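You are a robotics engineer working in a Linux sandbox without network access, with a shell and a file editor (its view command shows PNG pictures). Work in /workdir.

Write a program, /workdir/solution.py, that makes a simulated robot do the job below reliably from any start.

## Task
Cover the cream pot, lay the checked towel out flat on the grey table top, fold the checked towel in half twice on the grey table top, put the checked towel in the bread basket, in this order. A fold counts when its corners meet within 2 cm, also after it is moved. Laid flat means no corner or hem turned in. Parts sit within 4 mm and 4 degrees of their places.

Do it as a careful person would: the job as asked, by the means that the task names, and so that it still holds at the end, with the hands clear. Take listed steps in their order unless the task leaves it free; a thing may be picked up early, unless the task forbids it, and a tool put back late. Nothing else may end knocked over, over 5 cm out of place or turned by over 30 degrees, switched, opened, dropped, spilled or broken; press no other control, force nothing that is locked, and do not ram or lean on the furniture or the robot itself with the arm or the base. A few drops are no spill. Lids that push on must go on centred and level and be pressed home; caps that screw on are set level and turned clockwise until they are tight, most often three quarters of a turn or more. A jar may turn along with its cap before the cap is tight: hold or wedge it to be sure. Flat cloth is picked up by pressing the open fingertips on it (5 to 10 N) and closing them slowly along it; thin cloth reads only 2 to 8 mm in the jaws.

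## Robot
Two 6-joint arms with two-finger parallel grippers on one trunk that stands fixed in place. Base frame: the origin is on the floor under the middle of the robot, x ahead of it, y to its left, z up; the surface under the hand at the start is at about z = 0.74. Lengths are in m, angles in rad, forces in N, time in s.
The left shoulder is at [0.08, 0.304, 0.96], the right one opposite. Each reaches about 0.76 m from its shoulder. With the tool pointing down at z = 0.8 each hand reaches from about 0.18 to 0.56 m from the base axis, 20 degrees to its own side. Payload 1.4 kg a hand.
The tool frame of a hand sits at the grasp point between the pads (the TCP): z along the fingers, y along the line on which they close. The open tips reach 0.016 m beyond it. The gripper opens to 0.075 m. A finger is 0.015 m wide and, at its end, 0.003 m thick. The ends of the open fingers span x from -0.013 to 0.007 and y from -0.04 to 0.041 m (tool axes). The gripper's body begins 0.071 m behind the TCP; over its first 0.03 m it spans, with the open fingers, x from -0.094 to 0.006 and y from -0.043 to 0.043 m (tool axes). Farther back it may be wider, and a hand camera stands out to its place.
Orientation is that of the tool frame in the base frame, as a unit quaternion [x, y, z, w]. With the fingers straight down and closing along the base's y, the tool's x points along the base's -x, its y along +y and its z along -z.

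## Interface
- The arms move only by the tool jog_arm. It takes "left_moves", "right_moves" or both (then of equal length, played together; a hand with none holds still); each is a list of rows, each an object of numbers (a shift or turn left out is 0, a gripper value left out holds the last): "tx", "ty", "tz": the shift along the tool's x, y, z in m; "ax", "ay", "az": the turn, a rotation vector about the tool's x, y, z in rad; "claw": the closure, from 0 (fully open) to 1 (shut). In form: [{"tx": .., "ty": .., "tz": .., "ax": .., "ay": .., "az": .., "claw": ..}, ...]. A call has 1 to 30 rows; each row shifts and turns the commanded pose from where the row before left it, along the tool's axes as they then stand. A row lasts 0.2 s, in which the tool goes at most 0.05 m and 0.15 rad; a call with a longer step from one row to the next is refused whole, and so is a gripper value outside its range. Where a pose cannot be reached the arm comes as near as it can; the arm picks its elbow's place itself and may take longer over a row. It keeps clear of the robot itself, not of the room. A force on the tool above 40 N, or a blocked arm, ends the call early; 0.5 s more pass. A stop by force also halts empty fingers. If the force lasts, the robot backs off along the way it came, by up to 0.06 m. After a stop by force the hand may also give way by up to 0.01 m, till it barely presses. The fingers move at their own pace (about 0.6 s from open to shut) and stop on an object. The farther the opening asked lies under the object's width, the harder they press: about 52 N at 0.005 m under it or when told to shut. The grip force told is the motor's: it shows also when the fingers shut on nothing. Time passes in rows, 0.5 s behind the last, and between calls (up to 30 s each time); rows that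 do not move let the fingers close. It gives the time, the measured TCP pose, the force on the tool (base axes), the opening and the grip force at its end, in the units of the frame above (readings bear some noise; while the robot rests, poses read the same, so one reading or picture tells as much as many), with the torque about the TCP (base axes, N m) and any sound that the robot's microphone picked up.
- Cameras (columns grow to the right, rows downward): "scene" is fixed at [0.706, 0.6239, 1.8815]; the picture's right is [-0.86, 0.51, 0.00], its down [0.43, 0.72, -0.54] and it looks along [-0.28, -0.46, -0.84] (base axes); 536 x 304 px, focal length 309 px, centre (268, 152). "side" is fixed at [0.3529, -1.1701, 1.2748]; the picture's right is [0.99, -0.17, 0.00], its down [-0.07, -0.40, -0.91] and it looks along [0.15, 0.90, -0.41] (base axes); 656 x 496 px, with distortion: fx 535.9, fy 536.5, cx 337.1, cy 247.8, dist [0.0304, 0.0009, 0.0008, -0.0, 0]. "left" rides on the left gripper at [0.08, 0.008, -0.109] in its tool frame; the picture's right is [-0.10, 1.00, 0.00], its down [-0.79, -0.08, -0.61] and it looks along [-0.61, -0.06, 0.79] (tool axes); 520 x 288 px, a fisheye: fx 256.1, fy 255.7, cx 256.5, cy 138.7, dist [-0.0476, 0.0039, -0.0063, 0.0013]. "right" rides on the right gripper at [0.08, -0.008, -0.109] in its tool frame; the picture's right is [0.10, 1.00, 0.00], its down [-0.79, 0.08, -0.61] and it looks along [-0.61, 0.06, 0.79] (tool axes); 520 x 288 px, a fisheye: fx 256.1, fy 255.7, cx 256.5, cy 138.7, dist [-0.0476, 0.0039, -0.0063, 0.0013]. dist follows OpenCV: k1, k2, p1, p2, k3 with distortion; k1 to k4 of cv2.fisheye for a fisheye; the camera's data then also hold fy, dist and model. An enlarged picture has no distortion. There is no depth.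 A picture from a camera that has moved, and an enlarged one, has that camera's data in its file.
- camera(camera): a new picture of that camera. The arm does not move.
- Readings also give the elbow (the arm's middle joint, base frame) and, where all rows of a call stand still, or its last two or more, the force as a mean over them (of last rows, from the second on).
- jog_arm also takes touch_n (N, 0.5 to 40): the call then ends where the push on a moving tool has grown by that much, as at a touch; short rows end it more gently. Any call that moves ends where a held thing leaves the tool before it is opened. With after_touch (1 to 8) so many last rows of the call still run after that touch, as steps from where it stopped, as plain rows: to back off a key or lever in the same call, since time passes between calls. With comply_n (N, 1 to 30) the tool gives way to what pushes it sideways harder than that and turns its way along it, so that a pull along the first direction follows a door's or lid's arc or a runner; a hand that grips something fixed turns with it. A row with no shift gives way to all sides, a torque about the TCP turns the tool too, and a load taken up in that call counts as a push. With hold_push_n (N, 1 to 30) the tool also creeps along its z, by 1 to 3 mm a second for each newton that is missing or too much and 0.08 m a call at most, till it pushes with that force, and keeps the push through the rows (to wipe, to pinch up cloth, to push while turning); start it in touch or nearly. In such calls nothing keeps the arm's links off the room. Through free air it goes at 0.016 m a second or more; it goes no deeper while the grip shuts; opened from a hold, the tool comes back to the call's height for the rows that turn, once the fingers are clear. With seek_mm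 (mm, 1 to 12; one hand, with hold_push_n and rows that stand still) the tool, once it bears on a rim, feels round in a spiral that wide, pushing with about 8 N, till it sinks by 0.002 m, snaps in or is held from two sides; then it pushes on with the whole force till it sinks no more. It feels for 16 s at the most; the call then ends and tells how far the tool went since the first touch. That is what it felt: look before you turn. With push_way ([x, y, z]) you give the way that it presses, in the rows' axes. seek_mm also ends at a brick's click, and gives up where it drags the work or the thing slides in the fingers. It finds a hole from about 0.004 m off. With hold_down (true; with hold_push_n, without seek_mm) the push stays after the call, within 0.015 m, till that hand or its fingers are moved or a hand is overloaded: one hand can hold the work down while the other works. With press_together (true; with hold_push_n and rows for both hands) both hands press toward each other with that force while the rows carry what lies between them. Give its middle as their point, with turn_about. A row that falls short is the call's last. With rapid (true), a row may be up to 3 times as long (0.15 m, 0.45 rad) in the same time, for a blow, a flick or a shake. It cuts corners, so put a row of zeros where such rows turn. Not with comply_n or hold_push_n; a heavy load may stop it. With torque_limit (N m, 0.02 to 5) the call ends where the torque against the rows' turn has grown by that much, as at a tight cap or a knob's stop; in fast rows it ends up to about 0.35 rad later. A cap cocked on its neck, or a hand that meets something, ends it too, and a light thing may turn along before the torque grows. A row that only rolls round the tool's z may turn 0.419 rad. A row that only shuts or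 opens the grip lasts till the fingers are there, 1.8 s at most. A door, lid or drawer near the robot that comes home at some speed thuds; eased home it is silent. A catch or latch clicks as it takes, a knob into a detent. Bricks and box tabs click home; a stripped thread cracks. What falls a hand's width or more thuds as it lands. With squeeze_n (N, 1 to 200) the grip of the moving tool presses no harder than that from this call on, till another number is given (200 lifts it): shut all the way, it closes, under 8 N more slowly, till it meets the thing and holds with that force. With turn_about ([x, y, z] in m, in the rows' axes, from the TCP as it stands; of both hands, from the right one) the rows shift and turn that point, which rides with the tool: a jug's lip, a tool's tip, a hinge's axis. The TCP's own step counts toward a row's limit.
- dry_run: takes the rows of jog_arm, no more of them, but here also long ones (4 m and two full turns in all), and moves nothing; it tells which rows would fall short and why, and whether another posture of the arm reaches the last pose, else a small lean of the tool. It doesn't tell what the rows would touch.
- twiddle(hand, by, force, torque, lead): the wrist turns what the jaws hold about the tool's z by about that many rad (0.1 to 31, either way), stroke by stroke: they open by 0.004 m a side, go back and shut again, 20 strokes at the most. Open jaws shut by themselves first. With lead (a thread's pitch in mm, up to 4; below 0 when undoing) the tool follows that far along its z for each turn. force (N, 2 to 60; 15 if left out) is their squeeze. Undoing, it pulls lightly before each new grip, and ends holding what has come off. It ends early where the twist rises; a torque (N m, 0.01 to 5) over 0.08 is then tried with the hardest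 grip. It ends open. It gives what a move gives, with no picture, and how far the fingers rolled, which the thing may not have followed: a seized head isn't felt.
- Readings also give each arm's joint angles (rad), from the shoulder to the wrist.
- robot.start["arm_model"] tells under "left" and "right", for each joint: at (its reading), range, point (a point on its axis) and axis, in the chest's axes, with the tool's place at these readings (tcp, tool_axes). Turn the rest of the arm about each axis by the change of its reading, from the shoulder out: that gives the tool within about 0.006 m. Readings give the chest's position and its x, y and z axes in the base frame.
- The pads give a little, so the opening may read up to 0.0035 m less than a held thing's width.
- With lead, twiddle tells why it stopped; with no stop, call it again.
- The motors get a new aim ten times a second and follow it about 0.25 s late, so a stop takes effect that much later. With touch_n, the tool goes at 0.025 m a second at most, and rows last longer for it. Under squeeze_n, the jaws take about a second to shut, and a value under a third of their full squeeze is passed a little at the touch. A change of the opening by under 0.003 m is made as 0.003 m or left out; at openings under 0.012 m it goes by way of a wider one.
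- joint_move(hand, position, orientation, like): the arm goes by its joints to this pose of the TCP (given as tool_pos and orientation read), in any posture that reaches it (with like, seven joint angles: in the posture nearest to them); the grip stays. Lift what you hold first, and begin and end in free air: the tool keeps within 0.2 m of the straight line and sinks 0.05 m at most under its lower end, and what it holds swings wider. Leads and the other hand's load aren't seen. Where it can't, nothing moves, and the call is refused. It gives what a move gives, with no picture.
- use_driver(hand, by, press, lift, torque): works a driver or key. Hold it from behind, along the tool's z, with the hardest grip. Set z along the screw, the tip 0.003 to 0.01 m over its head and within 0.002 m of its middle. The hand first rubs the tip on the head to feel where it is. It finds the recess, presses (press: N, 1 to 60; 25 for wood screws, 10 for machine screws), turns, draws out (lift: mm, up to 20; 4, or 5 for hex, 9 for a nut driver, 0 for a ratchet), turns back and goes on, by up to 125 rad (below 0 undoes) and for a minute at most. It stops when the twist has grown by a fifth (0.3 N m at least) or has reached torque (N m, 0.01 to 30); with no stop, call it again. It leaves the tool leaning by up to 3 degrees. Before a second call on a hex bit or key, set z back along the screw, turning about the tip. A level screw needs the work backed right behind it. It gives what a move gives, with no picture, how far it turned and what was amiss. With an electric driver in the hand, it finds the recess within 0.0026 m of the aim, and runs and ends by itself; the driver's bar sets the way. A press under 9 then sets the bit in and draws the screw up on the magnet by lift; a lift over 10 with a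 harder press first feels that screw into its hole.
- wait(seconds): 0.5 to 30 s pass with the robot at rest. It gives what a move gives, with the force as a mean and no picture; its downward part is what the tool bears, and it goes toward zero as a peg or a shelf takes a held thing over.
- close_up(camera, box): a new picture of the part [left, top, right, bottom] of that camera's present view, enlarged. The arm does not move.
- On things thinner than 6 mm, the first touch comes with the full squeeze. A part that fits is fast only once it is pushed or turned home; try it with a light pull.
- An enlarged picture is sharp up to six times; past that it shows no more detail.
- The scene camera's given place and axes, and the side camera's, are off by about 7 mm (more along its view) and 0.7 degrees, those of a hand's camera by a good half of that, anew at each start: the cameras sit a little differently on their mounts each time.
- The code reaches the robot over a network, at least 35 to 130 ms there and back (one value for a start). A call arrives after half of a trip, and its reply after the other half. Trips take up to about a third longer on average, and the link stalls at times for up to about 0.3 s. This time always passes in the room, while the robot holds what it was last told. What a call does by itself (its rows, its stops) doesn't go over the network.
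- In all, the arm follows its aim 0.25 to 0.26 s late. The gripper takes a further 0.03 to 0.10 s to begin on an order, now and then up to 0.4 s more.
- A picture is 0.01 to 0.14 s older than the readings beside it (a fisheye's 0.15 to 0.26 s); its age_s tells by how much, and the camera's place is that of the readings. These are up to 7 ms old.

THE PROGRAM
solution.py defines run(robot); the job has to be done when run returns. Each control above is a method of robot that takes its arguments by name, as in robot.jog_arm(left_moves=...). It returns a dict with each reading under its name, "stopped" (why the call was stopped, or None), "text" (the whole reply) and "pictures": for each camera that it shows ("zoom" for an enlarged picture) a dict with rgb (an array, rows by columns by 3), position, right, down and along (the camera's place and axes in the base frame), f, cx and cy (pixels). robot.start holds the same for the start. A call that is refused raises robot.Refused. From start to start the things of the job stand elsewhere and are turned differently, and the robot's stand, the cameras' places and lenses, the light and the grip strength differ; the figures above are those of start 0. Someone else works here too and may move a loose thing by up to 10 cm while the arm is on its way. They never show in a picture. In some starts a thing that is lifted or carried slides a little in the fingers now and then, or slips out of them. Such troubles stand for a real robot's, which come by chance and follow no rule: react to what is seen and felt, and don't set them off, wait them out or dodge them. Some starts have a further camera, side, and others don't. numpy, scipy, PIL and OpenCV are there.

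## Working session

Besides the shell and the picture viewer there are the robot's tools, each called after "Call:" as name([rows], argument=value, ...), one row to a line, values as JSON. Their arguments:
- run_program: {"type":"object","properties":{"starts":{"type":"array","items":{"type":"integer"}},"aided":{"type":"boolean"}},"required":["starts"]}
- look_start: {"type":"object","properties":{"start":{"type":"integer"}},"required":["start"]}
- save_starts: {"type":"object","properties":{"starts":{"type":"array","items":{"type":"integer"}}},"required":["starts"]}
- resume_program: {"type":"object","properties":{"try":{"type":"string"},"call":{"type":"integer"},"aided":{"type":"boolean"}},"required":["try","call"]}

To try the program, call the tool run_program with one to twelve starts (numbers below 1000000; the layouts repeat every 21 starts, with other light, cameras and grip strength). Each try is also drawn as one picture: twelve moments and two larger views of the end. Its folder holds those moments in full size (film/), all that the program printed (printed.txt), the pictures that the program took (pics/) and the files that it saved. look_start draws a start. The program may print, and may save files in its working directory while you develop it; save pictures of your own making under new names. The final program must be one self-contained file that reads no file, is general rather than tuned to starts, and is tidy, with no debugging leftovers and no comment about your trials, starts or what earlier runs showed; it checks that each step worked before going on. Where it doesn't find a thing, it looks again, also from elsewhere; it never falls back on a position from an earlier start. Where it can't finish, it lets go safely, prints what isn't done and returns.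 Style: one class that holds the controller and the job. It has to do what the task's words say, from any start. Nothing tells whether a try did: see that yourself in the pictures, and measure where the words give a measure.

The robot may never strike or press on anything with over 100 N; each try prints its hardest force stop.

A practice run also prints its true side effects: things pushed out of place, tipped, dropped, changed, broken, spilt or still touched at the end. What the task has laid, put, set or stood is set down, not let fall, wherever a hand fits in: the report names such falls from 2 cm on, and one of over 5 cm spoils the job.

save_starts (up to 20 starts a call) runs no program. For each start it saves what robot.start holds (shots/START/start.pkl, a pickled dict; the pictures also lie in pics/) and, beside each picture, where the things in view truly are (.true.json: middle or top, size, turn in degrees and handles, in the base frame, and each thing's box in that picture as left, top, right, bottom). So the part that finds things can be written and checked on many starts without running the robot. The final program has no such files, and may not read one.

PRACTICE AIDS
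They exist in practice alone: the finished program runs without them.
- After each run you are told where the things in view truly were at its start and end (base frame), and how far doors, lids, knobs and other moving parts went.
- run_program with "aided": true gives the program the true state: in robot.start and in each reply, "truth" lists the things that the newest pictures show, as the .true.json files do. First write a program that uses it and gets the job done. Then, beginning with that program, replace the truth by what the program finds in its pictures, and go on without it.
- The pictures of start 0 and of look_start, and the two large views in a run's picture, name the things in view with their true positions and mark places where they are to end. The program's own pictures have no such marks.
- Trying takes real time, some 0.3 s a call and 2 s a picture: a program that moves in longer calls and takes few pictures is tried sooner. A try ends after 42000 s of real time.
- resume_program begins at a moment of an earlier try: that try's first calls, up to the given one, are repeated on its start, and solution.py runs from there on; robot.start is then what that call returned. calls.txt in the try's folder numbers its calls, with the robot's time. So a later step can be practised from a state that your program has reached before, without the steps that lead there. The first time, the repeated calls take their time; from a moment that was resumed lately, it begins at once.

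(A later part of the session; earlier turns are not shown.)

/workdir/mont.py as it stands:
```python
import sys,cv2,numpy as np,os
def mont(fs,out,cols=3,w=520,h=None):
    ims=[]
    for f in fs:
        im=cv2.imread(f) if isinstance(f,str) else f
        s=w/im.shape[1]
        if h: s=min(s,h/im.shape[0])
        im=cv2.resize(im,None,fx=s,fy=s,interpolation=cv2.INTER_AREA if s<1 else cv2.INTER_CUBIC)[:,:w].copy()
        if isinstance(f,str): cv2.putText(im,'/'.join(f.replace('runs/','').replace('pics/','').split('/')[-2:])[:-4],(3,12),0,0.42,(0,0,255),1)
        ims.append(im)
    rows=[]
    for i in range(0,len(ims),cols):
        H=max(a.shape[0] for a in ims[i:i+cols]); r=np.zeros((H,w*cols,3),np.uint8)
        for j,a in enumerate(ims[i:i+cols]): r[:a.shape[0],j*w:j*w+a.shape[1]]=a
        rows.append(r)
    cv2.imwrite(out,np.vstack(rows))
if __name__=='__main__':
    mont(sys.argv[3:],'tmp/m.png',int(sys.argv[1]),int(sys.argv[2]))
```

```bash
cd /workdir; for s in 128 130 131 133 138 141 142 143 146; do echo == $s; grep -E "FOLDED|shot2 (hangs|down|tilted|drawn|gripped|aside|lifted)" runs/061_start$s/out.txt | cut -c1-230; done | head -150
```

```text
== 128
[316 527s 4080r] shot2 lifted gaps [[16, -1, 2], [5, -5, 0], [35, -471, 4], [-24, 475, -2]] at [[489, -122, 760], [454, 349, 756], [449, 354, 756], [473, -121, 758]] [[452, 334, 906], [476, -108, 907]]
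[319 530s 4106r] shot2 hangs gaps [[10, -2, 2], [6, -5, 1], [0, -472, -5], [4, 475, 6]] at [[564, -177, 769], [564, 295, 774], [558, 300, 773], [554, -175, 767]] [[559, 275, 920], [556, -168, 913]]
[322 534s 4155r] shot2 down gaps [[2, 0, 3], [3, -2, 4], [-2, -476, -1], [1, 478, 0]] at [[487, -186, 744], [489, 290, 745], [486, 292, 741], [485, -186, 741]] [[335, 271, 764], [334, -171, 768]]
[331 546s 4203r] FOLDED 0.519 [11. 10.] WORST 4 GAP [[2, 0, 3], [3, -3, 5], [0, -475, -2], [-1, 478, 0]]
[347 568s 4364r] shot2 aside gaps [[0, 0, 3], [3, -2, 5], [-14, -449, -2], [11, 451, 0]] at [[456, -170, 744], [470, 279, 746], [467, 281, 741], [456, -170, 741]] [[338, 51, 770]]
[356 578s 4494r] shot2 gripped 0.0032 gaps [[0, 1, 3], [3, -3, 5], [-17, -440, -2], [14, 444, 0]] at [[457, -168, 744], [474, 272, 746], [471, 275, 741], [457, -169, 741]] [[449, 51, 746], [338, 50, 769]]
[359 581s 4550r] shot2 tilted gaps [[7, 3, 15], [-5, 2, 7], [19, -5, 12], [-7, 6, -4]] at [[539, 103, 835], [520, 108, 823], [525, 106, 816], [532, 100, 820]] [[424, 101, 1020], [320, 99, 982]]
[365 590s 4637r] shot2 hangs gaps [[-1, -3, 11], [-38, 35, 8], [37, -48, 1], [0, 10, 2]] at [[518, 514, 826], [481, 562, 825], [519, 527, 817], [519, 517, 815]] [[404, 480, 1008]]
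[368 597s 4703r] shot2 drawn gaps [[6, -14, -1], [0, -6, 6], [3, -7, -8], [3, -1, 1]] at [[562, 271, 741], [559, 278, 749], [559, 284, 743], [556, 285, 742]] [[460, 81, 765]]
[376 606s 4741r] FOLDED 0.255 [10.9  6.1] WORST 15 GAP [[6, -14, -1], [0, -5, 6], [3, -8, -8], [3, -1, 1]]
[394 637s 4980r] shot2 drawn gaps [[2, -9, 11], [-1, 3, 9], [0, -14, -1], [3, 2, 3]] at [[802, -381, 757], [802, -367, 758], [803, -370, 749], [800, -372, 746]] [[645, -391, 876]]
[397 640s 5029r] shot2 drawn gaps [[-14, -6, 0], [-2, 1, 3], [-13, -5, -4], [1, -2, 1]] at [[669, -640, 741], [682, -635, 745], [684, -636, 742], [683, -634, 741]] [[580, -569, 892]]
[400 643s 5085r] shot2 drawn gaps [[-10, -4, 0], [0, 3, 7], [-12, -6, -8], [2, -1, 1]] at [[563, -604, 746], [575, -598, 754], [575, -601, 747], [573, -600, 746]] [[409, -493, 775]]
[405 650s 5179r] FOLDED 0.276 [ 9.9 16.6] WORST 13 GAP [[-10, -4, 0], [-1, 3, 6], [-11, -6, -7], [2, -1, 1]]
== 130
[326 528s 4449r] shot2 lifted gaps [[-21, -4, 2], [-33, -1, -3], [11, -470, 3], [1, 467, 2]] at [[343, -259, 758], [332, 211, 755], [365, 212, 758], [364, -255, 756]] [[346, 197, 907], [347, -251, 906]]
[329 531s 4481r] shot2 hangs gaps [[-18, -6, 4], [-24, -2, -1], [9, -470, -1], [-3, 466, 6]] at [[494, -275, 771], [485, 195, 772], [509, 197, 773], [512, -269, 767]] [[507, 180, 920], [504, -265, 916]]
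[332 535s 4532r] shot2 down gaps [[-7, -1, 1], [-3, -10, -4], [-3, -455, 11], [-1, 464, -6]] at [[437, -269, 752], [440, 186, 741], [443, 196, 745], [444, -268, 751]] [[293, 183, 764], [289, -263, 764]]
[340 543s 4569r] FOLDED 0.533 [13.7 10. ] WORST 10 GAP [[-7, -1, 0], [-3, -10, -4], [-4, -454, 11], [0, 463, -7]]
[355 568s 4773r] shot2 aside gaps [[-6, 0, 0], [-1, -10, -5], [-11, -436, 10], [6, 446, -5]] at [[409, -260, 751], [420, 176, 741], [421, 186, 746], [415, -260, 751]] [[289, -38, 771]]
[365 580s 4942r] shot2 gripped 0.0034 gaps [[-5, -1, -1], [-1, -9, -6], [-6, -427, 9], [2, 435, -4]] at [[416, -252, 750], [422, 175, 741], [423, 184, 747], [421, -251, 751]] [[416, -35, 745], [289, -39, 770]]
[368 583s 5002r] shot2 tilted gaps [[-2, 12, -13], [2, -27, -8], [8, -16, 5], [-12, 55, -10]] at [[482, -1, 813], [474, 15, 808], [472, 42, 816], [484, -13, 826]] [[390, 16, 1017], [272, 15, 977]]
[374 592s 5191r] shot2 hangs gaps [[3, 11, -7], [-7, -20, -17], [14, -9, 7], [-4, 40, 3]] at [[431, 306, 816], [417, 315, 809], [424, 335, 826], [428, 295, 823]] [[320, 281, 1011]]
[377 598s 5309r] shot2 drawn gaps [[2, 9, -1], [-4, 9, -11], [8, -6, -5], [-2, 6, 15]] at [[450, 129, 741], [442, 135, 746], [446, 126, 757], [448, 120, 742]] [[359, -75, 766]]
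[386 608s 5379r] FOLDED 0.255 [16.8 -1.1] WORST 16 GAP [[3, 10, -1], [-4, 9, -11], [9, -5, -5], [-2, 6, 15]]
[404 639s 5634r] shot2 drawn gaps [[-5, 10, 0], [-5, 3, -12], [10, 0, -2], [-10, 7, 14]] at [[582, -396, 741], [572, -396, 743], [577, -399, 755], [587, -406, 741]] [[511, -524, 876]]
[407 642s 5681r] shot2 drawn gaps [[16, 0, 0], [-12, -10, -17], [-19, -7, -2], [47, 17, 19]] at [[601, -785, 741], [620, -778, 743], [632, -768, 760], [585, -785, 741]] [[516, -716, 893]]
[410 646s 5729r] shot2 drawn gaps [[10, 3, 3], [7, -3, -13], [-3, -7, 6], [6, 13, 10]] at [[538, -762, 762], [541, -755, 756], [534, -752, 769], [528, -765, 759]] [[337, -723, 780]]
[415 651s 5786r] FOLDED 0.299 [24.8 22.8] WORST 18 GAP [[9, 3, -1], [6, -1, -13], [-3, -11, 0], [6, 15, 12]]
== 131
[196 288s 2349r] shot2 lifted gaps [[-3, -7, -4], [-2, -9, 4], [-30, -468, -9], [29, 470, 1]] at [[406, -169, 753], [436, 299, 762], [438, 308, 758], [409, -162, 757]] [[421, 294, 906], [418, -152, 905]]
[199 290s 2375r] shot2 hangs gaps [[-1, -9, -4], [-14, -7, 1], [2, -471, 1], [11, 469, -6]] at [[558, -191, 774], [556, 280, 773], [570, 287, 772], [559, -182, 778]] [[550, 273, 918], [553, -170, 921]]
[202 294s 2422r] shot2 down gaps [[-3, -4, 0], [-4, -8, -1], [7, -471, 0], [-6, 475, 1]] at [[481, -187, 741], [474, 284, 741], [478, 292, 742], [484, -183, 741]] [[327, 273, 765], [329, -171, 764]]
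[211 302s 2465r] FOLDED 0.536 [14.3 18. ] WORST 8 GAP [[-3, -5, 0], [-4, -7, -1], [7, -472, 0], [-6, 474, 1]]
[223 323s 2631r] shot2 aside gaps [[-4, -4, -1], [-3, -7, -1], [-8, -448, 0], [7, 451, 0]] at [[448, -174, 741], [456, 274, 741], [459, 281, 742], [452, -170, 742]] [[329, 51, 772]]
[233 333s 2720r] shot2 gripped 0.0032 gaps [[-3, -4, 0], [-3, -6, -1], [-3, -435, 0], [3, 437, 1]] at [[456, -164, 741], [459, 271, 741], [462, 277, 742], [459, -160, 741]] [[448, 58, 745], [329, 51, 772]]
[236 337s 2770r] shot2 tilted gaps [[12, 2, -8], [-15, -17, -15], [33, -33, 8], [-6, 52, -1]] at [[539, 106, 826], [506, 139, 818], [521, 156, 833], [527, 104, 834]] [[422, 105, 1021], [310, 106, 977]]
[242 346s 2860r] shot2 hangs gaps [[17, 8, -4], [-15, -21, -18], [26, -12, 7], [6, 41, 7]] at [[478, 442, 813], [452, 454, 806], [467, 475, 824], [461, 434, 817]] [[356, 432, 1008]]
[245 352s 2936r] shot2 drawn gaps [[6, 7, 5], [-17, 10, -6], [18, -3, -11], [5, 0, 22]] at [[500, 279, 746], [482, 282, 757], [499, 272, 763], [494, 272, 741]] [[406, 78, 763]]
[253 360s 2985r] FOLDED 0.271 [17.1 16.2] WORST 20 GAP [[6, 7, 5], [-17, 10, -6], [18, -3, -11], [5, 0, 22]]
[271 391s 3180r] shot2 drawn gaps [[5, 10, -1], [-17, 0, -13], [22, -7, -10], [0, 17, 22]] at [[708, -313, 745], [686, -306, 755], [703, -306, 768], [703, -323, 746]] [[589, -390, 882]]
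[274 394s 3229r] shot2 drawn gaps [[13, 0, 0], [1, 8, 0], [1, -13, -2], [11, 5, 2]] at [[649, -632, 741], [648, -619, 743], [647, -627, 743], [636, -632, 741]] [[548, -580, 893]]
[277 397s 3289r] shot2 drawn gaps [[8, -1, 4], [0, 4, -1], [-2, -12, 1], [10, 7, 4]] at [[539, -620, 751], [541, -608, 750], [541, -612, 751], [531, -619, 747]] [[369, -526, 777]]
[282 403s 3346r] FOLDED 0.279 [15.9 14.5] WORST 16 GAP [[8, 0, 3], [0, 5, -1], [-2, -12, 0], [10, 7, 4]]
== 133
[326 528s 4652r] shot2 lifted gaps [[4, -4, 1], [21, 0, 3], [2, -476, -7], [-19, 472, 5]] at [[417, -162, 755], [415, 314, 762], [394, 314, 759], [413, -158, 754]] [[404, 303, 907], [419, -153, 906]]
[329 531s 4679r] shot2 hangs gaps [[6, -7, 2], [12, -1, 3], [-1, -476, -4], [-5, 470, 3]] at [[557, -185, 771], [558, 291, 775], [546, 292, 772], [551, -178, 769]] [[555, 281, 916], [554, -175, 918]]
[332 535s 4726r] shot2 down gaps [[5, -4, 4], [3, -2, 2], [7, -476, 2], [-5, 474, 0]] at [[486, -184, 745], [479, 292, 743], [476, 294, 741], [481, -180, 741]] [[332, 279, 764], [332, -177, 766]]
[341 544s 4774r] FOLDED 0.531 [ 7.2 21.2] WORST 6 GAP [[3, -5, 4], [2, -1, 2], [8, -476, 2], [-7, 472, 0]]
[377 588s 5178r] shot2 aside gaps [[0, -5, 3], [2, -2, 2], [-1, -453, 1], [-1, 450, 0]] at [[451, -173, 744], [452, 280, 743], [450, 282, 741], [451, -168, 741]] [[331, 44, 772]]
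[386 599s 5359r] shot2 gripped 0.003 gaps [[2, -3, 3], [2, -3, 1], [2, -442, 2], [-2, 442, 0]] at [[456, -166, 744], [454, 276, 742], [452, 279, 741], [454, -163, 741]] [[440, 56, 742], [331, 43, 771]]
[389 602s 5423r] shot2 tilted gaps [[13, -7, 14], [-46, 25, 2], [62, -37, 17], [-3, 5, -5]] at [[522, 131, 840], [460, 168, 823], [506, 143, 821], [509, 138, 826]] [[414, 101, 1022], [316, 102, 979]]
[396 613s 5549r] shot2 hangs gaps [[6, -2, 12], [-12, 8, 9], [29, -28, 3], [-11, 18, 0]] at [[451, 483, 820], [422, 511, 817], [434, 503, 808], [445, 485, 808]] [[359, 435, 1006]]
[399 619s 5656r] shot2 drawn gaps [[10, -12, -2], [1, -7, 0], [4, -7, -4], [5, 2, 2]] at [[511, 267, 741], [507, 274, 745], [506, 281, 745], [501, 279, 743]] [[410, 77, 762]]
[407 628s 5715r] FOLDED 0.264 [ 9.6 15.8] WORST 16 GAP [[10, -13, -2], [0, -7, 1], [5, -7, -5], [5, 1, 2]]
[425 660s 5942r] shot2 drawn gaps [[9, -8, 8], [-2, -1, 10], [7, -10, -2], [4, 3, 0]] at [[743, -347, 754], [736, -337, 756], [738, -336, 746], [734, -339, 746]] [[602, -392, 879]]
[428 663s 5978r] shot2 drawn gaps [[-14, -7, 0], [6, 2, 8], [-22, -6, -7], [2, -3, -1]] at [[610, -661, 742], [632, -655, 749], [626, -657, 741], [624, -654, 742]] [[564, -585, 902]]
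[431 667s 6024r] shot2 drawn gaps [[-7, -6, 0], [-2, 4, 4], [-8, -8, -6], [3, -2, 2]] at [[545, -618, 746], [553, -610, 752], [555, -614, 748], [552, -612, 746]] [[382, -533, 770]]
[435 673s 6056r] FOLDED 0.273 [10.1 15.2] WORST 11 GAP [[-7, -6, 0], [-2, 4, 4], [-8, -8, -6], [3, -2, 2]]
== 138
[374 617s 4933r] shot2 lifted gaps [[14, -10, -7], [3, -7, 3], [15, -471, -2], [-4, 468, -8]] at [[374, -19, 757], [359, 452, 759], [356, 459, 756], [360, -9, 764]] [[363, 444, 907], [367, 5, 908]]
[377 620s 4969r] shot2 hangs gaps [[21, -7, -7], [3, -5, 3], [21, -471, 0], [-3, 469, -10]] at [[518, -189, 773], [497, 282, 773], [494, 287, 770], [497, -182, 780]] [[503, 273, 918], [502, -171, 921]]
[380 625s 5023r] shot2 down gaps [[6, -3, 7], [6, -3, -1], [-13, -477, 6], [13, 477, 2]] at [[443, -195, 748], [456, 282, 742], [450, 285, 743], [437, -192, 741]] [[298, 272, 767], [291, -168, 767]]
[389 637s 5075r] FOLDED 0.519 [10.9 14.5] WORST 7 GAP [[7, -2, 9], [5, -2, -1], [-4, -476, 7], [6, 476, 3]]
[404 661s 5412r] shot2 aside gaps [[5, -1, 10], [5, -2, -1], [-19, -452, 8], [19, 453, 3]] at [[413, -176, 751], [432, 276, 743], [427, 278, 744], [408, -175, 741]] [[298, 48, 771]]
[413 671s 5527r] shot2 gripped 0.0034 gaps [[4, -2, 10], [5, -9, -3], [-26, -428, 10], [25, 435, 3]] at [[416, -173, 751], [442, 255, 741], [437, 264, 744], [412, -171, 741]] [[412, 51, 747], [298, 48, 770]]
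[416 674s 5589r] shot2 tilted gaps [[12, -2, 16], [-43, 30, 1], [58, -38, 19], [-3, 6, -4]] at [[497, 119, 841], [439, 157, 822], [482, 127, 821], [485, 121, 825]] [[389, 97, 1023], [281, 98, 980]]
[422 684s 5719r] shot2 hangs gaps [[16, -6, 15], [-23, 6, 4], [42, -21, 13], [-3, 9, -2]] at [[419, 624, 823], [377, 645, 810], [400, 639, 806], [403, 630, 808]] [[306, 582, 1006]]
[426 692s 5817r] shot2 drawn gaps [[6, -9, -6], [0, -10, -2], [4, 1, -6], [2, 0, 2]] at [[476, 272, 741], [472, 271, 747], [472, 281, 749], [470, 281, 747]] [[377, 81, 763]]
[434 701s 5864r] FOLDED 0.265 [11.7 13. ] WORST 11 GAP [[6, -9, -7], [0, -10, -3], [4, 1, -6], [2, 0, 2]]
[452 731s 6009r] shot2 drawn gaps [[10, -7, -4], [5, -8, -1], [5, -1, -5], [0, 2, 2]] at [[585, -185, 741], [580, -184, 746], [575, -176, 747], [575, -178, 745]] [[506, -290, 877]]
[455 734s 6048r] shot2 drawn gaps [[-6, -9, -4], [-5, -4, 0], [-3, -5, -5], [2, 0, 1]] at [[602, -497, 741], [605, -492, 746], [610, -488, 746], [608, -488, 745]] [[484, -484, 887]]
[458 736s 6088r] shot2 drawn gaps [[-7, -7, -6], [-5, -1, 0], [-3, -7, -7], [1, 1, 1]] at [[483, -524, 746], [486, -517, 753], [491, -516, 753], [490, -517, 752]] [[303, -454, 779]]
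[463 743s 6149r] FOLDED 0.275 [10.6 18.6] WORST 12 GAP [[-7, -8, -6], [-5, -1, 0], [-3, -8, -7], [1, 1, 1]]
== 141
[202 295s 2312r] shot2 lifted gaps [[-9, -4, 1], [-2, -2, 6], [18, -474, -14], [-25, 472, 9]] at [[329, -83, 750], [311, 391, 764], [313, 393, 758], [338, -79, 749]] [[301, 371, 912], [327, -58, 905]]
[205 298s 2342r] shot2 hangs gaps [[-17, -3, 3], [-1, -2, 5], [8, -474, -4], [-24, 473, 2]] at [[468, -183, 767], [460, 291, 771], [461, 293, 766], [485, -180, 764]] [[464, 269, 917], [479, -159, 917]]
[208 302s 2389r] shot2 down gaps [[-3, -2, -1], [-3, -4, -1], [13, -474, 0], [-13, 476, 0]] at [[449, -187, 741], [436, 287, 741], [439, 291, 742], [452, -185, 742]] [[284, 262, 768], [298, -166, 765]]
[217 314s 2444r] FOLDED 0.529 [16.7  6.2] WORST 4 GAP [[-4, -2, -1], [-3, -3, -1], [13, -474, 0], [-14, 475, 0]]
[233 339s 2644r] shot2 aside gaps [[-4, -2, -1], [-1, -3, -1], [2, -457, 0], [-5, 458, 0]] at [[419, -177, 741], [417, 280, 741], [418, 283, 742], [423, -175, 742]] [[296, 46, 771]]
[242 350s 2741r] shot2 gripped 0.0036 gaps [[-3, 0, -1], [-2, -1, -1], [5, -443, 0], [-6, 444, 0]] at [[426, -168, 741], [421, 275, 741], [423, 276, 742], [429, -168, 742]] [[416, 52, 750], [295, 45, 771]]
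[245 353s 2788r] shot2 tilted gaps [[3, 3, -9], [-14, -10, -13], [22, -18, 8], [-5, 31, -4]] at [[503, 108, 822], [481, 126, 814], [495, 136, 827], [500, 105, 831]] [[393, 100, 1022], [280, 95, 978]]
[251 363s 2878r] shot2 hangs gaps [[6, 12, -4], [-9, -24, -19], [24, -7, 8], [-9, 43, 7]] at [[393, 559, 807], [369, 566, 799], [378, 590, 818], [387, 547, 811]] [[279, 513, 1004]]
[255 370s 2978r] shot2 drawn gaps [[0, 9, 3], [-16, 8, -1], [15, -3, -15], [1, 4, 19]] at [[446, 285, 744], [431, 288, 759], [447, 280, 760], [446, 276, 741]] [[356, 78, 763]]
[263 378s 3022r] FOLDED 0.256 [18.6 -1.9] WORST 19 GAP [[0, 9, 3], [-16, 8, -1], [15, -3, -15], [1, 4, 19]]
[282 409s 3228r] shot2 drawn gaps [[-2, 11, 1], [-16, 3, -8], [17, -5, -12], [-3, 13, 21]] at [[552, -191, 742], [535, -186, 754], [551, -189, 762], [554, -202, 741]] [[465, -276, 888]]
[285 412s 3271r] shot2 drawn gaps [[11, 5, 0], [1, 15, 1], [0, -10, -1], [10, 0, 0]] at [[524, -502, 741], [524, -492, 742], [523, -507, 741], [513, -507, 741]] [[412, -463, 892]]
[288 415s 3337r] shot2 drawn gaps [[10, 4, 3], [3, 4, -2], [-3, -10, -2], [10, 10, 7]] at [[398, -510, 749], [401, -500, 751], [398, -504, 753], [388, -514, 746]] [[239, -406, 777]]
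[293 423s 3394r] FOLDED 0.256 [17.1 10.4] WORST 18 GAP [[10, 3, 4], [3, 4, -2], [-3, -10, -1], [10, 9, 7]]
== 142
[190 288s 2331r] shot2 lifted gaps [[-20, -2, 0], [-2, -5, 6], [-8, -472, -12], [-10, 475, 6]] at [[407, 22, 751], [415, 494, 763], [417, 499, 757], [427, 24, 751]] [[398, 480, 906], [424, 36, 902]]
[193 291s 2360r] shot2 hangs gaps [[-20, 0, -4], [-1, -4, 4], [-18, -472, -4], [-1, 476, -4]] at [[540, -104, 772], [558, 368, 776], [559, 372, 772], [560, -104, 776]] [[555, 354, 919], [555, -91, 922]]
[196 295s 2414r] shot2 down gaps [[-6, -2, 0], [-2, -4, -7], [-7, -475, -3], [3, 477, 10]] at [[474, -110, 741], [481, 365, 744], [483, 369, 751], [480, -108, 741]] [[329, 353, 764], [330, -90, 768]]
[205 306s 2467r] FOLDED 0.533 [15.5 11.1] WORST 6 GAP [[-6, -2, 0], [-2, -3, -7], [-9, -476, -3], [5, 477, 10]]
[220 327s 2612r] shot2 aside gaps [[-5, -2, 0], [-2, -3, -7], [-23, -448, -3], [20, 449, 10]] at [[442, -92, 741], [465, 356, 744], [467, 359, 751], [447, -90, 741]] [[333, 132, 774]]
[230 337s 2704r] shot2 gripped 0.0033 gaps [[-4, -1, -1], [-3, -1, -6], [-16, -436, -2], [15, 436, 7]] at [[450, -83, 741], [466, 353, 743], [469, 354, 749], [454, -82, 742]] [[450, 135, 746], [333, 132, 773]]
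[233 340s 2749r] shot2 tilted gaps [[1, 5, -11], [-21, -1, -15], [22, -11, 9], [0, 17, -5]] at [[539, 183, 823], [517, 194, 814], [538, 195, 829], [538, 178, 834]] [[427, 183, 1021], [316, 182, 976]]
[239 350s 2851r] shot2 hangs gaps [[-4, 10, -9], [-18, -37, -24], [19, 3, 6], [-5, 44, 9]] at [[461, 663, 807], [442, 660, 801], [460, 697, 825], [465, 653, 816]] [[359, 627, 1008]]
[243 359s 3004r] shot2 drawn gaps [[-2, 10, 5], [-29, 9, -8], [30, -1, -17], [-3, 2, 30]] at [[534, 284, 746], [504, 285, 763], [533, 276, 771], [536, 274, 741]] [[439, 81, 763]]
[252 368s 3073r] FOLDED 0.265 [18.4 11.2] WORST 34 GAP [[-2, 11, 5], [-29, 9, -8], [30, -1, -17], [-3, 3, 30]]
[271 398s 3276r] shot2 drawn gaps [[1, 11, 4], [-24, 12, -5], [24, -18, -13], [1, 17, 22]] at [[763, -233, 745], [739, -215, 758], [763, -227, 763], [762, -244, 741]] [[631, -262, 876]]
[274 401s 3319r] shot2 drawn gaps [[10, 5, 5], [1, 28, -5], [-3, -15, -8], [12, -8, 18]] at [[627, -463, 746], [630, -448, 754], [629, -476, 759], [617, -468, 741]] [[520, -414, 891]]
[277 404s 3363r] shot2 drawn gaps [[7, 1, 4], [8, 10, -8], [-5, -6, 0], [4, -3, 12]] at [[498, -447, 750], [503, -441, 750], [495, -451, 758], [491, -448, 746]] [[375, -301, 779]]
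[282 412s 3413r] FOLDED 0.282 [14.5 19.8] WORST 14 GAP [[7, 1, 4], [8, 11, -7], [-5, -6, 0], [4, -4, 11]]
== 143
[371 624s 5754r] shot2 lifted gaps [[0, -10, -1], [-16, -2, 0], [-35, -467, -4], [51, 459, 3]] at [[387, -168, 757], [422, 299, 761], [438, 301, 761], [387, -158, 758]] [[429, 287, 906], [399, -153, 907]]
[374 627s 5784r] shot2 hangs gaps [[-2, -9, -2], [-20, -2, 2], [14, -466, -5], [4, 459, 1]] at [[557, -184, 772], [543, 282, 777], [563, 284, 775], [559, -175, 774]] [[555, 267, 917], [554, -168, 917]]
[377 631s 5839r] shot2 down gaps [[-1, -7, -2], [-36, -2, 0], [37, -473, 3], [-2, 468, -5]] at [[480, -187, 744], [443, 286, 741], [479, 288, 741], [481, -180, 746]] [[333, 271, 763], [327, -169, 766]]
[386 639s 5881r] FOLDED 0.537 [17. 12.] WORST 36 GAP [[-1, -5, 0], [-36, -2, 0], [39, -471, 6], [-4, 468, -6]]
[401 664s 6076r] shot2 aside gaps [[-1, -7, -1], [-36, -2, 0], [25, -445, 5], [10, 440, -6]] at [[454, -169, 746], [429, 276, 741], [465, 278, 741], [455, -162, 747]] [[333, 54, 772]]
[411 675s 6184r] shot2 gripped 0.0041 gaps [[1, -6, 0], [-36, 1, 0], [26, -408, 6], [11, 401, -6]] at [[469, -146, 747], [443, 262, 741], [479, 261, 741], [468, -140, 747]] [[448, 57, 742], [332, 53, 772]]
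[414 679s 6230r] shot2 tilted gaps [[14, 2, -4], [-33, -29, -20], [32, 17, 17], [15, 14, -1]] at [[530, 107, 842], [498, 90, 825], [531, 119, 845], [516, 105, 846]] [[422, 103, 1019], [315, 107, 980]]
[420 688s 6330r] shot2 hangs gaps [[13, 3, -1], [-33, -28, -23], [34, 16, 19], [12, 15, 3]] at [[477, 450, 832], [443, 434, 813], [476, 462, 836], [464, 447, 833]] [[363, 431, 1006]]
[423 694s 6409r] shot2 drawn gaps [[3, 2, 0], [-36, 11, -6], [43, -11, -4], [-4, 2, 10]] at [[499, 260, 741], [456, 271, 745], [492, 260, 751], [496, 258, 741]] [[413, 72, 765]]
[432 704s 6461r] FOLDED 0.273 [16.7 12.1] WORST 44 GAP [[3, 2, 1], [-36, 11, -6], [43, -11, -3], [-4, 2, 10]]
[450 736s 6625r] shot2 drawn gaps [[2, 1, -2], [-29, 14, -21], [31, -31, 14], [0, 18, 5]] at [[775, -521, 759], [744, -490, 745], [773, -504, 766], [773, -522, 761]] [[619, -504, 886]]
[453 739s 6665r] shot2 drawn gaps [[10, -5, 0], [10, 32, 1], [-16, -45, -2], [16, 8, 1]] at [[596, -770, 741], [612, -725, 743], [602, -757, 742], [586, -765, 741]] [[530, -676, 900]]
[456 743s 6734r] shot2 drawn gaps [[2, -2, 1], [11, 30, -6], [-19, -42, -1], [10, 10, 8]] at [[520, -708, 748], [539, -666, 749], [528, -696, 755], [518, -706, 747]] [[372, -577, 772]]
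[461 750s 6799r] FOLDED 0.289 [22.1 20. ] WORST 46 GAP [[2, -1, 1], [10, 30, -6], [-18, -42, -1], [10, 11, 8]]
== 146
[191 291s 2317r] shot2 lifted gaps [[-2, -1, 0], [-17, -6, 1], [22, -471, -2], [-7, 476, 1]] at [[416, -23, 753], [394, 448, 755], [411, 454, 754], [418, -22, 753]] [[406, 436, 906], [408, -5, 904]]
[194 294s 2350r] shot2 hangs gaps [[-2, -1, -1], [-11, -4, 0], [13, -474, -2], [-4, 477, 1]] at [[561, -183, 767], [548, 291, 769], [559, 295, 769], [563, -182, 768]] [[554, 273, 918], [552, -169, 916]]
[197 298s 2402r] shot2 down gaps [[-2, -1, -1], [-5, -1, -2], [-3, -478, 3], [6, 478, -2]] at [[476, -189, 744], [479, 289, 741], [484, 290, 743], [478, -188, 745]] [[333, 272, 763], [325, -170, 767]]
[206 310s 2455r] FOLDED 0.539 [16.8 16.9] WORST 4 GAP [[-3, -1, -1], [-4, -2, -1], [-2, -478, 3], [3, 479, -3]]
[222 332s 2621r] shot2 aside gaps [[-3, -2, -1], [-3, -2, -1], [-9, -452, 3], [9, 452, -3]] at [[448, -175, 744], [457, 277, 741], [460, 279, 742], [451, -173, 745]] [[331, 50, 769]]
[230 341s 2709r] shot2 gripped 0.0032 gaps [[-2, -1, -1], [-4, 0, -2], [-6, -442, 3], [8, 441, -2]] at [[454, -168, 744], [460, 274, 741], [464, 274, 743], [456, -167, 745]] [[453, 50, 751], [331, 50, 769]]
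[233 344s 2768r] shot2 tilted gaps [[-3, -3, -13], [-10, -4, -14], [14, -25, 11], [-7, 26, -10]] at [[530, 70, 822], [516, 95, 811], [526, 99, 825], [533, 73, 835]] [[425, 98, 1022], [313, 101, 976]]
[239 354s 2897r] shot2 hangs gaps [[7, 1, -8], [-16, -13, -22], [16, -11, 8], [7, 25, 6]] at [[481, 556, 809], [465, 567, 801], [481, 580, 823], [474, 555, 817]] [[365, 533, 1009]]
[243 361s 3021r] shot2 drawn gaps [[2, 10, 0], [-10, 10, -6], [14, -7, -4], [-2, 7, 10]] at [[518, 287, 741], [504, 294, 745], [514, 284, 751], [516, 277, 741]] [[423, 81, 762]]
[251 369s 3068r] FOLDED 0.27 [16.  10.5] WORST 22 GAP [[2, 10, 0], [-10, 11, -6], [14, -8, -4], [-2, 7, 10]]
[269 400s 3246r] shot2 drawn gaps [[1, 12, 0], [-12, 6, 0], [16, -4, -3], [-3, 10, 3]] at [[678, -226, 741], [662, -222, 744], [674, -228, 744], [677, -238, 741]] [[564, -317, 878]]
[272 403s 3286r] shot2 drawn gaps [[11, 3, 0], [4, 14, 0], [1, -16, -4], [6, 5, 4]] at [[642, -531, 741], [641, -515, 745], [637, -529, 745], [631, -534, 741]] [[521, -504, 890]]
[275 406s 3330r] shot2 drawn gaps [[9, 2, 1], [5, 8, -5], [-3, -15, -4], [7, 9, 10]] at [[528, -539, 747], [531, -524, 751], [526, -532, 756], [519, -541, 746]] [[342, -456, 777]]
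[280 413s 3385r] FOLDED 0.29 [19. 19.] WORST 21 GAP [[8, 2, 1], [5, 8, -4], [-3, -16, -4], [6, 10, 9]]
```

```bash
cd /workdir; cat tmp/cu.py; cat tmp/cz.py; cat dev.py; cat tmp/ed.py
```

```text
import re,sys,glob,numpy as np
for f in sorted(glob.glob(f'runs/{sys.argv[1]}_start*/out.txt')):
    L=[l for l in open(f)]; s=re.search(r'start(\d+)',f)[1]; order=None
    for i,l in enumerate(L):
        if re.search(r'\] FLAT',l):
            t=[q for q in L[:i] if ']  towel' in q][-1]; C=np.array(eval(t[t.index('[['):t.index(']]')+2]))*1000
            near=np.argsort(C[:,0]); nl,nr=sorted(near[:2],key=lambda k:-C[k,1]); fl,fr=sorted(near[2:],key=lambda k:-C[k,1]); order=[nl,nr,fl,fr]
            print(s,'order',[int(k) for k in order],'z',(C[order,2]-740).round().astype(int))
        m=re.search(r'shot2 (\w+) gaps .* at (\[\[.*?\]\]) (\[.*\])',l)
        if m and order is not None and m[1] in('hangs','down','tilted','drawn'):
            C=np.array(eval(m[2]))[order]; H=np.array(eval(m[3]))
            if len(H)==2 and m[1] in('hangs','down'): print('   ',m[1],'dx',(C[:,0]-H[[0,1,0,1],0]),'dz',C[:,2]-(H[[0,1,0,1],2] if m[1]=='hangs' else 740),'dy',C[:,1]-H[[0,1,0,1],1])
            elif len(H) and (m[1]=='tilted' or m[1]=='drawn' and H[0,1]>-.15e3): print('   ',m[1],'rel',(C-C.mean(0)).round().astype(int).T.tolist())
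"""cz.py RUN COLS RADIUS corner starts: crops round a true corner in all fixed-camera zooms from 'tilted' to the packet"""
import sys,re; sys.path.insert(0,'.')
from dev import *
ims=[]; run,cols,rad,k=sys.argv[1],int(sys.argv[2]),float(sys.argv[3]),int(sys.argv[4])
for s in sys.argv[5:]:
    s,*rng=s.split(':'); J,V,L=any_job(f'{run}_start{s}'); T=open(f'runs/{run}_start{s}/out.txt').readlines(); num=lambda l:int(l[1:].split()[0])
    if rng: lo,hi=map(int,rng)
    else: lo=[num(l) for l in T if 'shot2 tilted' in l][0]-1; hi=[num(l) for l in T if 'FOLDED' in l and num(l)>lo][0]+1
    for i in range(lo,hi+1):
        if i in V and V[i]['camera'] not in S.HANDS and L[i][0]=='close_up':
            v=V[i]; P=corners_at(L,i)[k]; u=S.project(v,P); d=rad*v['f']/S.norm(P-v['position'])
            M=np.array([[200/d,0,200-u[0]*200/d],[0,200/d,200-u[1]*200/d]]); im=cv2.warpAffine(v['rgb'][...,::-1].copy(),M,(400,400),flags=cv2.INTER_CUBIC)
            ims.append(label(im,f"{s}:{i} {v['camera']}"))
mont(ims,'tmp/m.png',cols,1560//cols)
"""offline helpers"""
import glob,pickle,json,sys,os,types,numpy as np,cv2
from mont import mont
np.set_printoptions(precision=4,suppress=True,linewidth=200)
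def source(): return ''.join(open(f).read() for f in sorted(glob.glob('/workdir/src/[0-9]*.py')))
S=types.ModuleType('S'); open('/workdir/tmp/cur.py','w').write(source()); exec(compile(source(),'/workdir/tmp/cur.py','exec'),S.__dict__)
def log(run):
    L=pickle.load(open(f'/workdir/runs/{run}/log.pkl','rb'))
    for n,k,r in L:
        for p in r.get('pictures',{}).values():
            if isinstance(p['rgb'],bytes): p['rgb']=cv2.imdecode(np.frombuffer(p['rgb'],np.uint8),1)[...,::-1].copy()
    return L
def job(start): return S.TowelJob(types.SimpleNamespace(start=start,Refused=ValueError))
def truth(s):
    th={}
    for f in glob.glob(f'/workdir/shots/{s%21}/pics/*.true.json')+glob.glob(f'/workdir/shots/{s%21+21}/pics/*.true.json'):
        for t in json.load(open(f))['things']: th[t['name']]=t
    return th
def rect(c,size,yaw,z):
    a=np.radians(yaw); R=np.array([[np.cos(a),-np.sin(a)],[np.sin(a),np.cos(a)]])
    C=np.array([[-1,-1],[1,-1],[1,1],[-1,1],[-1,-1]])*np.array(size[:2])/2@R.T+c[:2]
    P=np.vstack([np.linspace(C[i],C[i+1],40) for i in range(4)]); return np.c_[P,np.full(len(P),z)]
def draw(v,pts=(),k=1,col=(0,0,255),r=1,im=None):
    if im is None: im=cv2.resize(v['rgb'][...,::-1],None,fx=k,fy=k,interpolation=cv2.INTER_CUBIC).copy()
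    for P in pts:
        for u in S.project(v,np.reshape(P,(-1,3))):
            if abs(u).max()<1e4: cv2.circle(im,(int((u[0]+.5)*k),int((u[1]+.5)*k)),r,col,-1)
    return im
def outlines(th):
    a=np.linspace(0,6.3,40); c=th['sour cream pot']['centre']; T=th['grey table top']; B=th['basket']; Sb=th['serving board']
    return np.c_[c[0]+.037*np.cos(a),c[1]+.037*np.sin(a),a*0+.803],rect(T['top'],T['size'],T['yaw'],.74),rect(B['top'],[.235,.305],B['yaw']+90,.785),rect(Sb['centre'],Sb['size'],Sb['yaw'],.748)
def replay(run):
    """job with calibration and all views {call: view}"""
    L=log(run); J=job(L[0][2]); V={}
    for i,(n,k,r) in enumerate(L):
        if 'left_tool_pos' in r: J.state=r
        if n in('camera','close_up'): V[i]=J.view_of(k['camera'],r['pictures'].get('zoom') or r['pictures'][k['camera']])
    f=f'/workdir/runs/{run}/cal.pkl'
    if os.path.exists(f): J.joint_error,J.base_error,J.mount=pickle.load(open(f,'rb'))
    else:
        J.calibrate([v for v in V.values() if v['camera'] in S.HANDS and v.get('model')=='fisheye'][:12 if run<'014' else 16]); pickle.dump((J.joint_error,J.base_error,J.mount),open(f,'wb'))
    for v in V.values():
        if v['camera'] in S.HANDS: J.locate(v)
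    return J,V,L
def heat(x,lo,hi): return cv2.applyColorMap(np.clip((np.nan_to_num(x,nan=lo)-lo)/(hi-lo)*255,0,255).astype(np.uint8),cv2.COLORMAP_JET)
def show_towel(t,k=2,pts=(),box=None,dots=()):
    im=np.clip(np.exp(t.colours)*140,0,255).astype(np.uint8)[...,::-1]*t.seen[...,None]
    c=t.points.mean(0); lo,hi=(np.array([c[0]-.23,c[1]-.33]),np.array([c[0]+.23,c[1]+.33])) if box is None else map(np.array,box)
    i0=np.maximum(((lo-S.GRID[0,0])/S.CELL).astype(int),0); i1=((hi-S.GRID[0,0])/S.CELL).astype(int)
    cut=lambda a:cv2.resize(a[i0[0]:i1[0],i0[1]:i1[1]],None,fx=k,fy=k,interpolation=cv2.INTER_LINEAR)
    im=cut(im.astype(np.uint8)).copy(); m=cut(t.mask.astype(np.uint8)*255)>127; im[m^S.ndimage.binary_erosion(m)]=(0,255,255)
    px=lambda p:tuple((((np.array(p[:2])-S.GRID[0,0])/S.CELL-i0+.5)*k).astype(int)[::-1].tolist())
    for c in t.corners: cv2.circle(im,px(c.tip),4,(0,0,255),1); cv2.line(im,px(c.tip),px(c.tip+c.inward*.025),(0,0,255),2)
    for p in pts: cv2.drawMarker(im,px(p),(0,255,0),cv2.MARKER_TILTED_CROSS,9,2)
    for p in dots: cv2.circle(im,px(p),4,(255,0,255),-1)
    return im[::-1,::-1].copy()
def scene_job(run):
    J,V,L=replay(run); th={}
    for n,k,r in L:
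        for t in r.get('truth',[]): th.setdefault(t['name'],t)
    T=th['grey table top']; J.table_middle=np.array(T['top'][:2]); J.table_turn=np.radians(T['yaw']+90); J.note=lambda *a:None
    J.pot=np.r_[J.spot(.05,.305),.803,0,0]; J.lid=J.pot.copy(); J.board_edge=.003
    B=th['basket']; J.basket=np.r_[B['top'][:2],np.radians(B['yaw']+90)]; J.centre=np.clip(J.on_table(np.array([.4,0]))[1],0.26,0.345)
    a=J.basket[2]-J.table_turn; J.basket_edge=J.on_table(J.basket)[1]+abs(np.sin(a))*0.15+np.cos(a)*0.1175
    return J,V,L
def corners_at(L,i):
    for n,k,r in L[i::-1]:
        for t in r.get('truth',[]):
            if t['name']=='checked towel': return np.array(t['own_corners'])
    return []
def towel_at(J,V,L,i,**k):
    """map from the hand views that end at or just before call i"""
    j=max(q for q in V if q<=i and V[q]['camera'] in S.HANDS); hv=lambda q:q in V and V[q]['camera'] in S.HANDS; vs=[V[j]]+([V[q] for q in (j-1,j-3,j-4) if hv(q)] if hv(j-1) else [])
    t=J.towel_in(vs); return t,corners_at(L,j)
def label(im,s): cv2.putText(im,s,(3,14),0,0.5,(0,255,0),1); return im
def resumed_job(run):
    """job and views of a run that saved job.pkl (resumed or not)"""
    L=log(run); f=f'/workdir/runs/{run}/start.pkl'; J=job(pickle.load(open(f,'rb')) if os.path.exists(f) else L[0][2]); J.__dict__.update(pickle.load(open(f'/workdir/runs/{run}/job.pkl','rb'))); J.note=lambda *a:None; V={}
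    if J.board is None: J.board=np.r_[J.spot(J.board_edge+.047,.355),J.table_turn]; J.lane=-.17
    for i,(n,k,r) in enumerate(L):
        if 'left_tool_pos' in r: J.state=r
        if n in('camera','close_up'): V[i]=J.view_of(k['camera'],r['pictures'].get('zoom') or r['pictures'][k['camera']])
    return J,V,L
def any_job(run): return resumed_job(run) if os.path.exists(f'/workdir/runs/{run}/job.pkl') else scene_job(run)
"""rep(old,new), meth(name,new): edit whichever src part holds it; failures are printed, not raised"""
import glob,re
F=sorted(glob.glob('/workdir/src/[0-9]*.py'))
def rep(a,b):
    hit=[(f,open(f).read()) for f in F if a in open(f).read()]
    if len(hit)!=1 or hit[0][1].count(a)!=1: return print('FAILED',[(f,s.count(a)) for f,s in hit],a[:90])
    open(hit[0][0],'w').write(hit[0][1].replace(a,b))
def meth(name,new):
    for f in F:
        s=open(f).read(); m=re.search(r'(    @staticmethod\n)?    def '+name+r'\(.*?\n(?=    def |    @|    # ---|\Z)',s,re.S)
        if m: return open(f,'w').write(s[:m.start()]+(new.strip('\n')+'\n\n' if new.strip() else '')+s[m.end():]) and None
    print('FAILED',name)
```

```bash
cd /workdir; cat > tmp/lay.py <<'E'
"""lay.py RUN: corner offsets by layer (OT, IT, IB, OB) after each fold"""
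import re,sys,glob,numpy as np
for f in sorted(glob.glob(f'runs/{sys.argv[1]}_start*/out.txt')):
    L=[l for l in open(f)]; s=re.search(r'start(\d+)',f)[1]; order=None; stage=0
    for i,l in enumerate(L):
        if re.search(r'\] FLAT',l):
            t=[q for q in L[:i] if ']  towel' in q][-1]; C=np.array(eval(t[t.index('[['):t.index(']]')+2]))*1000
            near=np.argsort(C[:,0]); nl,nr=sorted(near[:2],key=lambda k:-C[k,1]); fl,fr=sorted(near[2:],key=lambda k:-C[k,1]); order=[fl,nl,nr,fr]; stage=0
            print(s,'OT,IT,IB,OB =',[int(k) for k in order],'flat z',(C[order,2]-740).round().astype(int))
        m=re.search(r'shot2 (\w+) gaps .* at (\[\[.*?\]\]) (\[.*\])',l)
        if m and order is not None:
            C=np.array(eval(m[2]))[order]; H=np.array(eval(m[3]))
            if m[1]=='down': print('    strip: left bottom-top',C[1]-C[0],'right bottom-top',C[2]-C[3])
            if m[1] in('tilted','drawn') or m[1]=='hangs' and len(H)==1:
                stage+=m[1]=='drawn'
                if stage in(0,1,4):
                    D=C-np.median(C,0); print('   ',m[1],stage,'x',D[:,0].round().astype(int),'y',D[:,1].round().astype(int),'z',(C[:,2]-(740 if stage else H[0,2])).round().astype(int),'from hand',(C.mean(0)-H[0]).round())
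E
python3 tmp/lay.py 061
```

```text
128 OT,IT,IB,OB = [1, 2, 3, 0] flat z [1 6 1 1]
    strip: left bottom-top [-3  2 -4] right bottom-top [-2  0 -3]
    tilted 0 x [-8 -4  4 10] y [ 4  2 -4 -2] z [-197 -204 -200 -185] from hand [ 105.    3. -196.]
    hangs 0 x [-38   0   0   0] y [40  5 -5 -8] z [-183 -191 -193 -182] from hand [ 105.   50. -187.]
    drawn 1 x [ 0  0 -3  3] y [ -3   3   4 -10] z [9 3 2 1] from hand [ 99. 198. -21.]
    drawn 4 x [  1   1  -1 -11] y [ 2  0  0 -4] z [14  7  6  6] from hand [ 162. -108.  -27.]
130 OT,IT,IB,OB = [2, 1, 0, 3] flat z [12  1  1 12]
    strip: left bottom-top [ -3 -10  -4] right bottom-top [-7 -1  1]
    tilted 0 x [-6 -4  4  6] y [ 35   8  -8 -20] z [-201 -209 -204 -191] from hand [  88.   -5. -201.]
    hangs 0 x [-2 -9  5  2] y [ 24   4  -4 -16] z [-185 -202 -195 -188] from hand [ 105.   32. -192.]
    drawn 1 x [-1 -5  3  1] y [-2  8  2 -8] z [17  6  1  2] from hand [ 88. 202. -20.]
    drawn 4 x [-2  5  2 -8] y [ 6  4 -4 -6] z [29 16 22 19] from hand [198. -36. -18.]
131 OT,IT,IB,OB = [2, 1, 0, 3] flat z [1 1 4 1]
    strip: left bottom-top [-4 -8 -1] right bottom-top [-3 -4  0]
    tilted 0 x [ -3 -18  15   3] y [ 34  16 -16 -18] z [-188 -203 -195 -187] from hand [ 101.   21. -193.]
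    hangs 0 x [  3 -12  14  -3] y [ 27   6  -6 -14] z [-184 -202 -195 -191] from hand [ 108.   19. -193.]
    drawn 1 x [  2 -14   4  -2] y [-4  6  4 -4] z [23 17  6  1] from hand [ 88. 198. -11.]
    drawn 4 x [ 1  1 -1 -9] y [ 4  8 -4 -4] z [11 10 11  7] from hand [169. -89. -27.]
133 OT,IT,IB,OB = [1, 2, 3, 0] flat z [2 6 3 2]
    strip: left bottom-top [-3  2 -2] right bottom-top [-5  4 -4]
    tilted 0 x [-48  -2   2  14] y [ 28   2  -2 -10] z [-199 -201 -196 -182] from hand [  85.   44. -194.]
    hangs 0 x [-18  -6   6  12] y [ 17   9  -9 -11] z [-189 -198 -198 -186] from hand [  79.   60. -193.]
    drawn 1 x [ 0  0 -6  4] y [ -2   4   2 -10] z [5 5 3 1] from hand [ 96. 198. -18.]
    drawn 4 x [ 0  2  0 -8] y [ 3 -1  1 -5] z [12  8  6  6] from hand [169. -80. -22.]
138 OT,IT,IB,OB = [1, 2, 3, 0] flat z [ 1  4 16  9]
    strip: left bottom-top [-6  3  1] right bottom-top [-6  3 -7]
    tilted 0 x [-44  -2   2  14] y [33  3 -3 -5] z [-201 -202 -198 -182] from hand [  87.   34. -196.]
    hangs 0 x [-24  -2   2  18] y [ 10   4  -4 -10] z [-196 -200 -198 -183] from hand [  94.   52. -194.]
    drawn 1 x [ 0  0 -2  4] y [-6  4  4 -4] z [7 9 7 1] from hand [ 96. 195. -17.]
    drawn 4 x [-2  3  2 -5] y [ 0  1  0 -7] z [13 13 12  6] from hand [184. -64. -28.]
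141 OT,IT,IB,OB = [2, 1, 0, 3] flat z [1 1 4 4]
    strip: left bottom-top [-3 -4 -1] right bottom-top [-3 -2 -1]
    tilted 0 x [ -2 -16   6   2] y [ 19   9  -9 -12] z [-195 -208 -200 -191] from hand [ 102.   19. -198.]
    hangs 0 x [ -4 -14  10   4] y [ 28   4  -4 -16] z [-186 -205 -197 -193] from hand [ 103.   52. -195.]
    drawn 1 x [  1 -15   0   0] y [-2  6  2 -6] z [20 19  4  1] from hand [ 86. 204. -12.]
    drawn 4 x [  0   3   0 -10] y [ 3  7 -3 -7] z [13 11  9  6] from hand [ 157. -101.  -27.]
142 OT,IT,IB,OB = [2, 1, 0, 3] flat z [6 2 8 2]
    strip: left bottom-top [-2 -4 -7] right bottom-top [-6 -2  0]
    tilted 0 x [  0 -21   1   0] y [  6   6  -6 -10] z [-192 -207 -198 -187] from hand [ 106.    4. -196.]
    hangs 0 x [  0 -18   0   4] y [36 -2  2 -8] z [-183 -207 -201 -192] from hand [  98.   41. -196.]
    drawn 1 x [  0 -30   0   2] y [-4  5  4 -6] z [31 23  6  1] from hand [ 88. 199.  -8.]
    drawn 4 x [-2  6  2 -6] y [-4  6  0  0] z [18 10 10  6] from hand [ 122. -146.  -28.]
143 OT,IT,IB,OB = [2, 1, 0, 3] flat z [1 7 1 1]
    strip: left bottom-top [-36  -2   0] right bottom-top [-1 -7 -2]
    tilted 0 x [  8 -25   7  -7] y [ 13 -16   1  -1] z [-174 -194 -177 -173] from hand [  97.    2. -180.]
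    hangs 0 x [  6 -27   7  -6] y [ 14 -14   2  -2] z [-170 -193 -174 -173] from hand [ 102.   17. -178.]
    drawn 1 x [ -2 -38   5   2] y [ 0 11  0 -2] z [11  5  1  1] from hand [ 73. 190. -20.]
    drawn 4 x [ 4 15 -4 -6] y [ 5 35 -7 -5] z [15  9  8  7] from hand [ 154. -117.  -22.]
146 OT,IT,IB,OB = [2, 1, 0, 3] flat z [1 1 1 1]
    strip: left bottom-top [-5 -1 -2] right bottom-top [-2 -1 -1]
    tilted 0 x [ -2 -12   2   5] y [ 15  11 -14 -11] z [-197 -211 -200 -187] from hand [ 101.  -14. -199.]
    hangs 0 x [  4 -12   4  -4] y [18  6 -6 -6] z [-186 -208 -200 -192] from hand [ 110.   32. -196.]
    drawn 1 x [ -1 -11   3   1] y [-2  8  2 -8] z [11  5  1  1] from hand [ 90. 204. -18.]
    drawn 4 x [-1  4  1 -8] y [ 4 12 -4 -6] z [16 11  7  6] from hand [184. -78. -27.]
```

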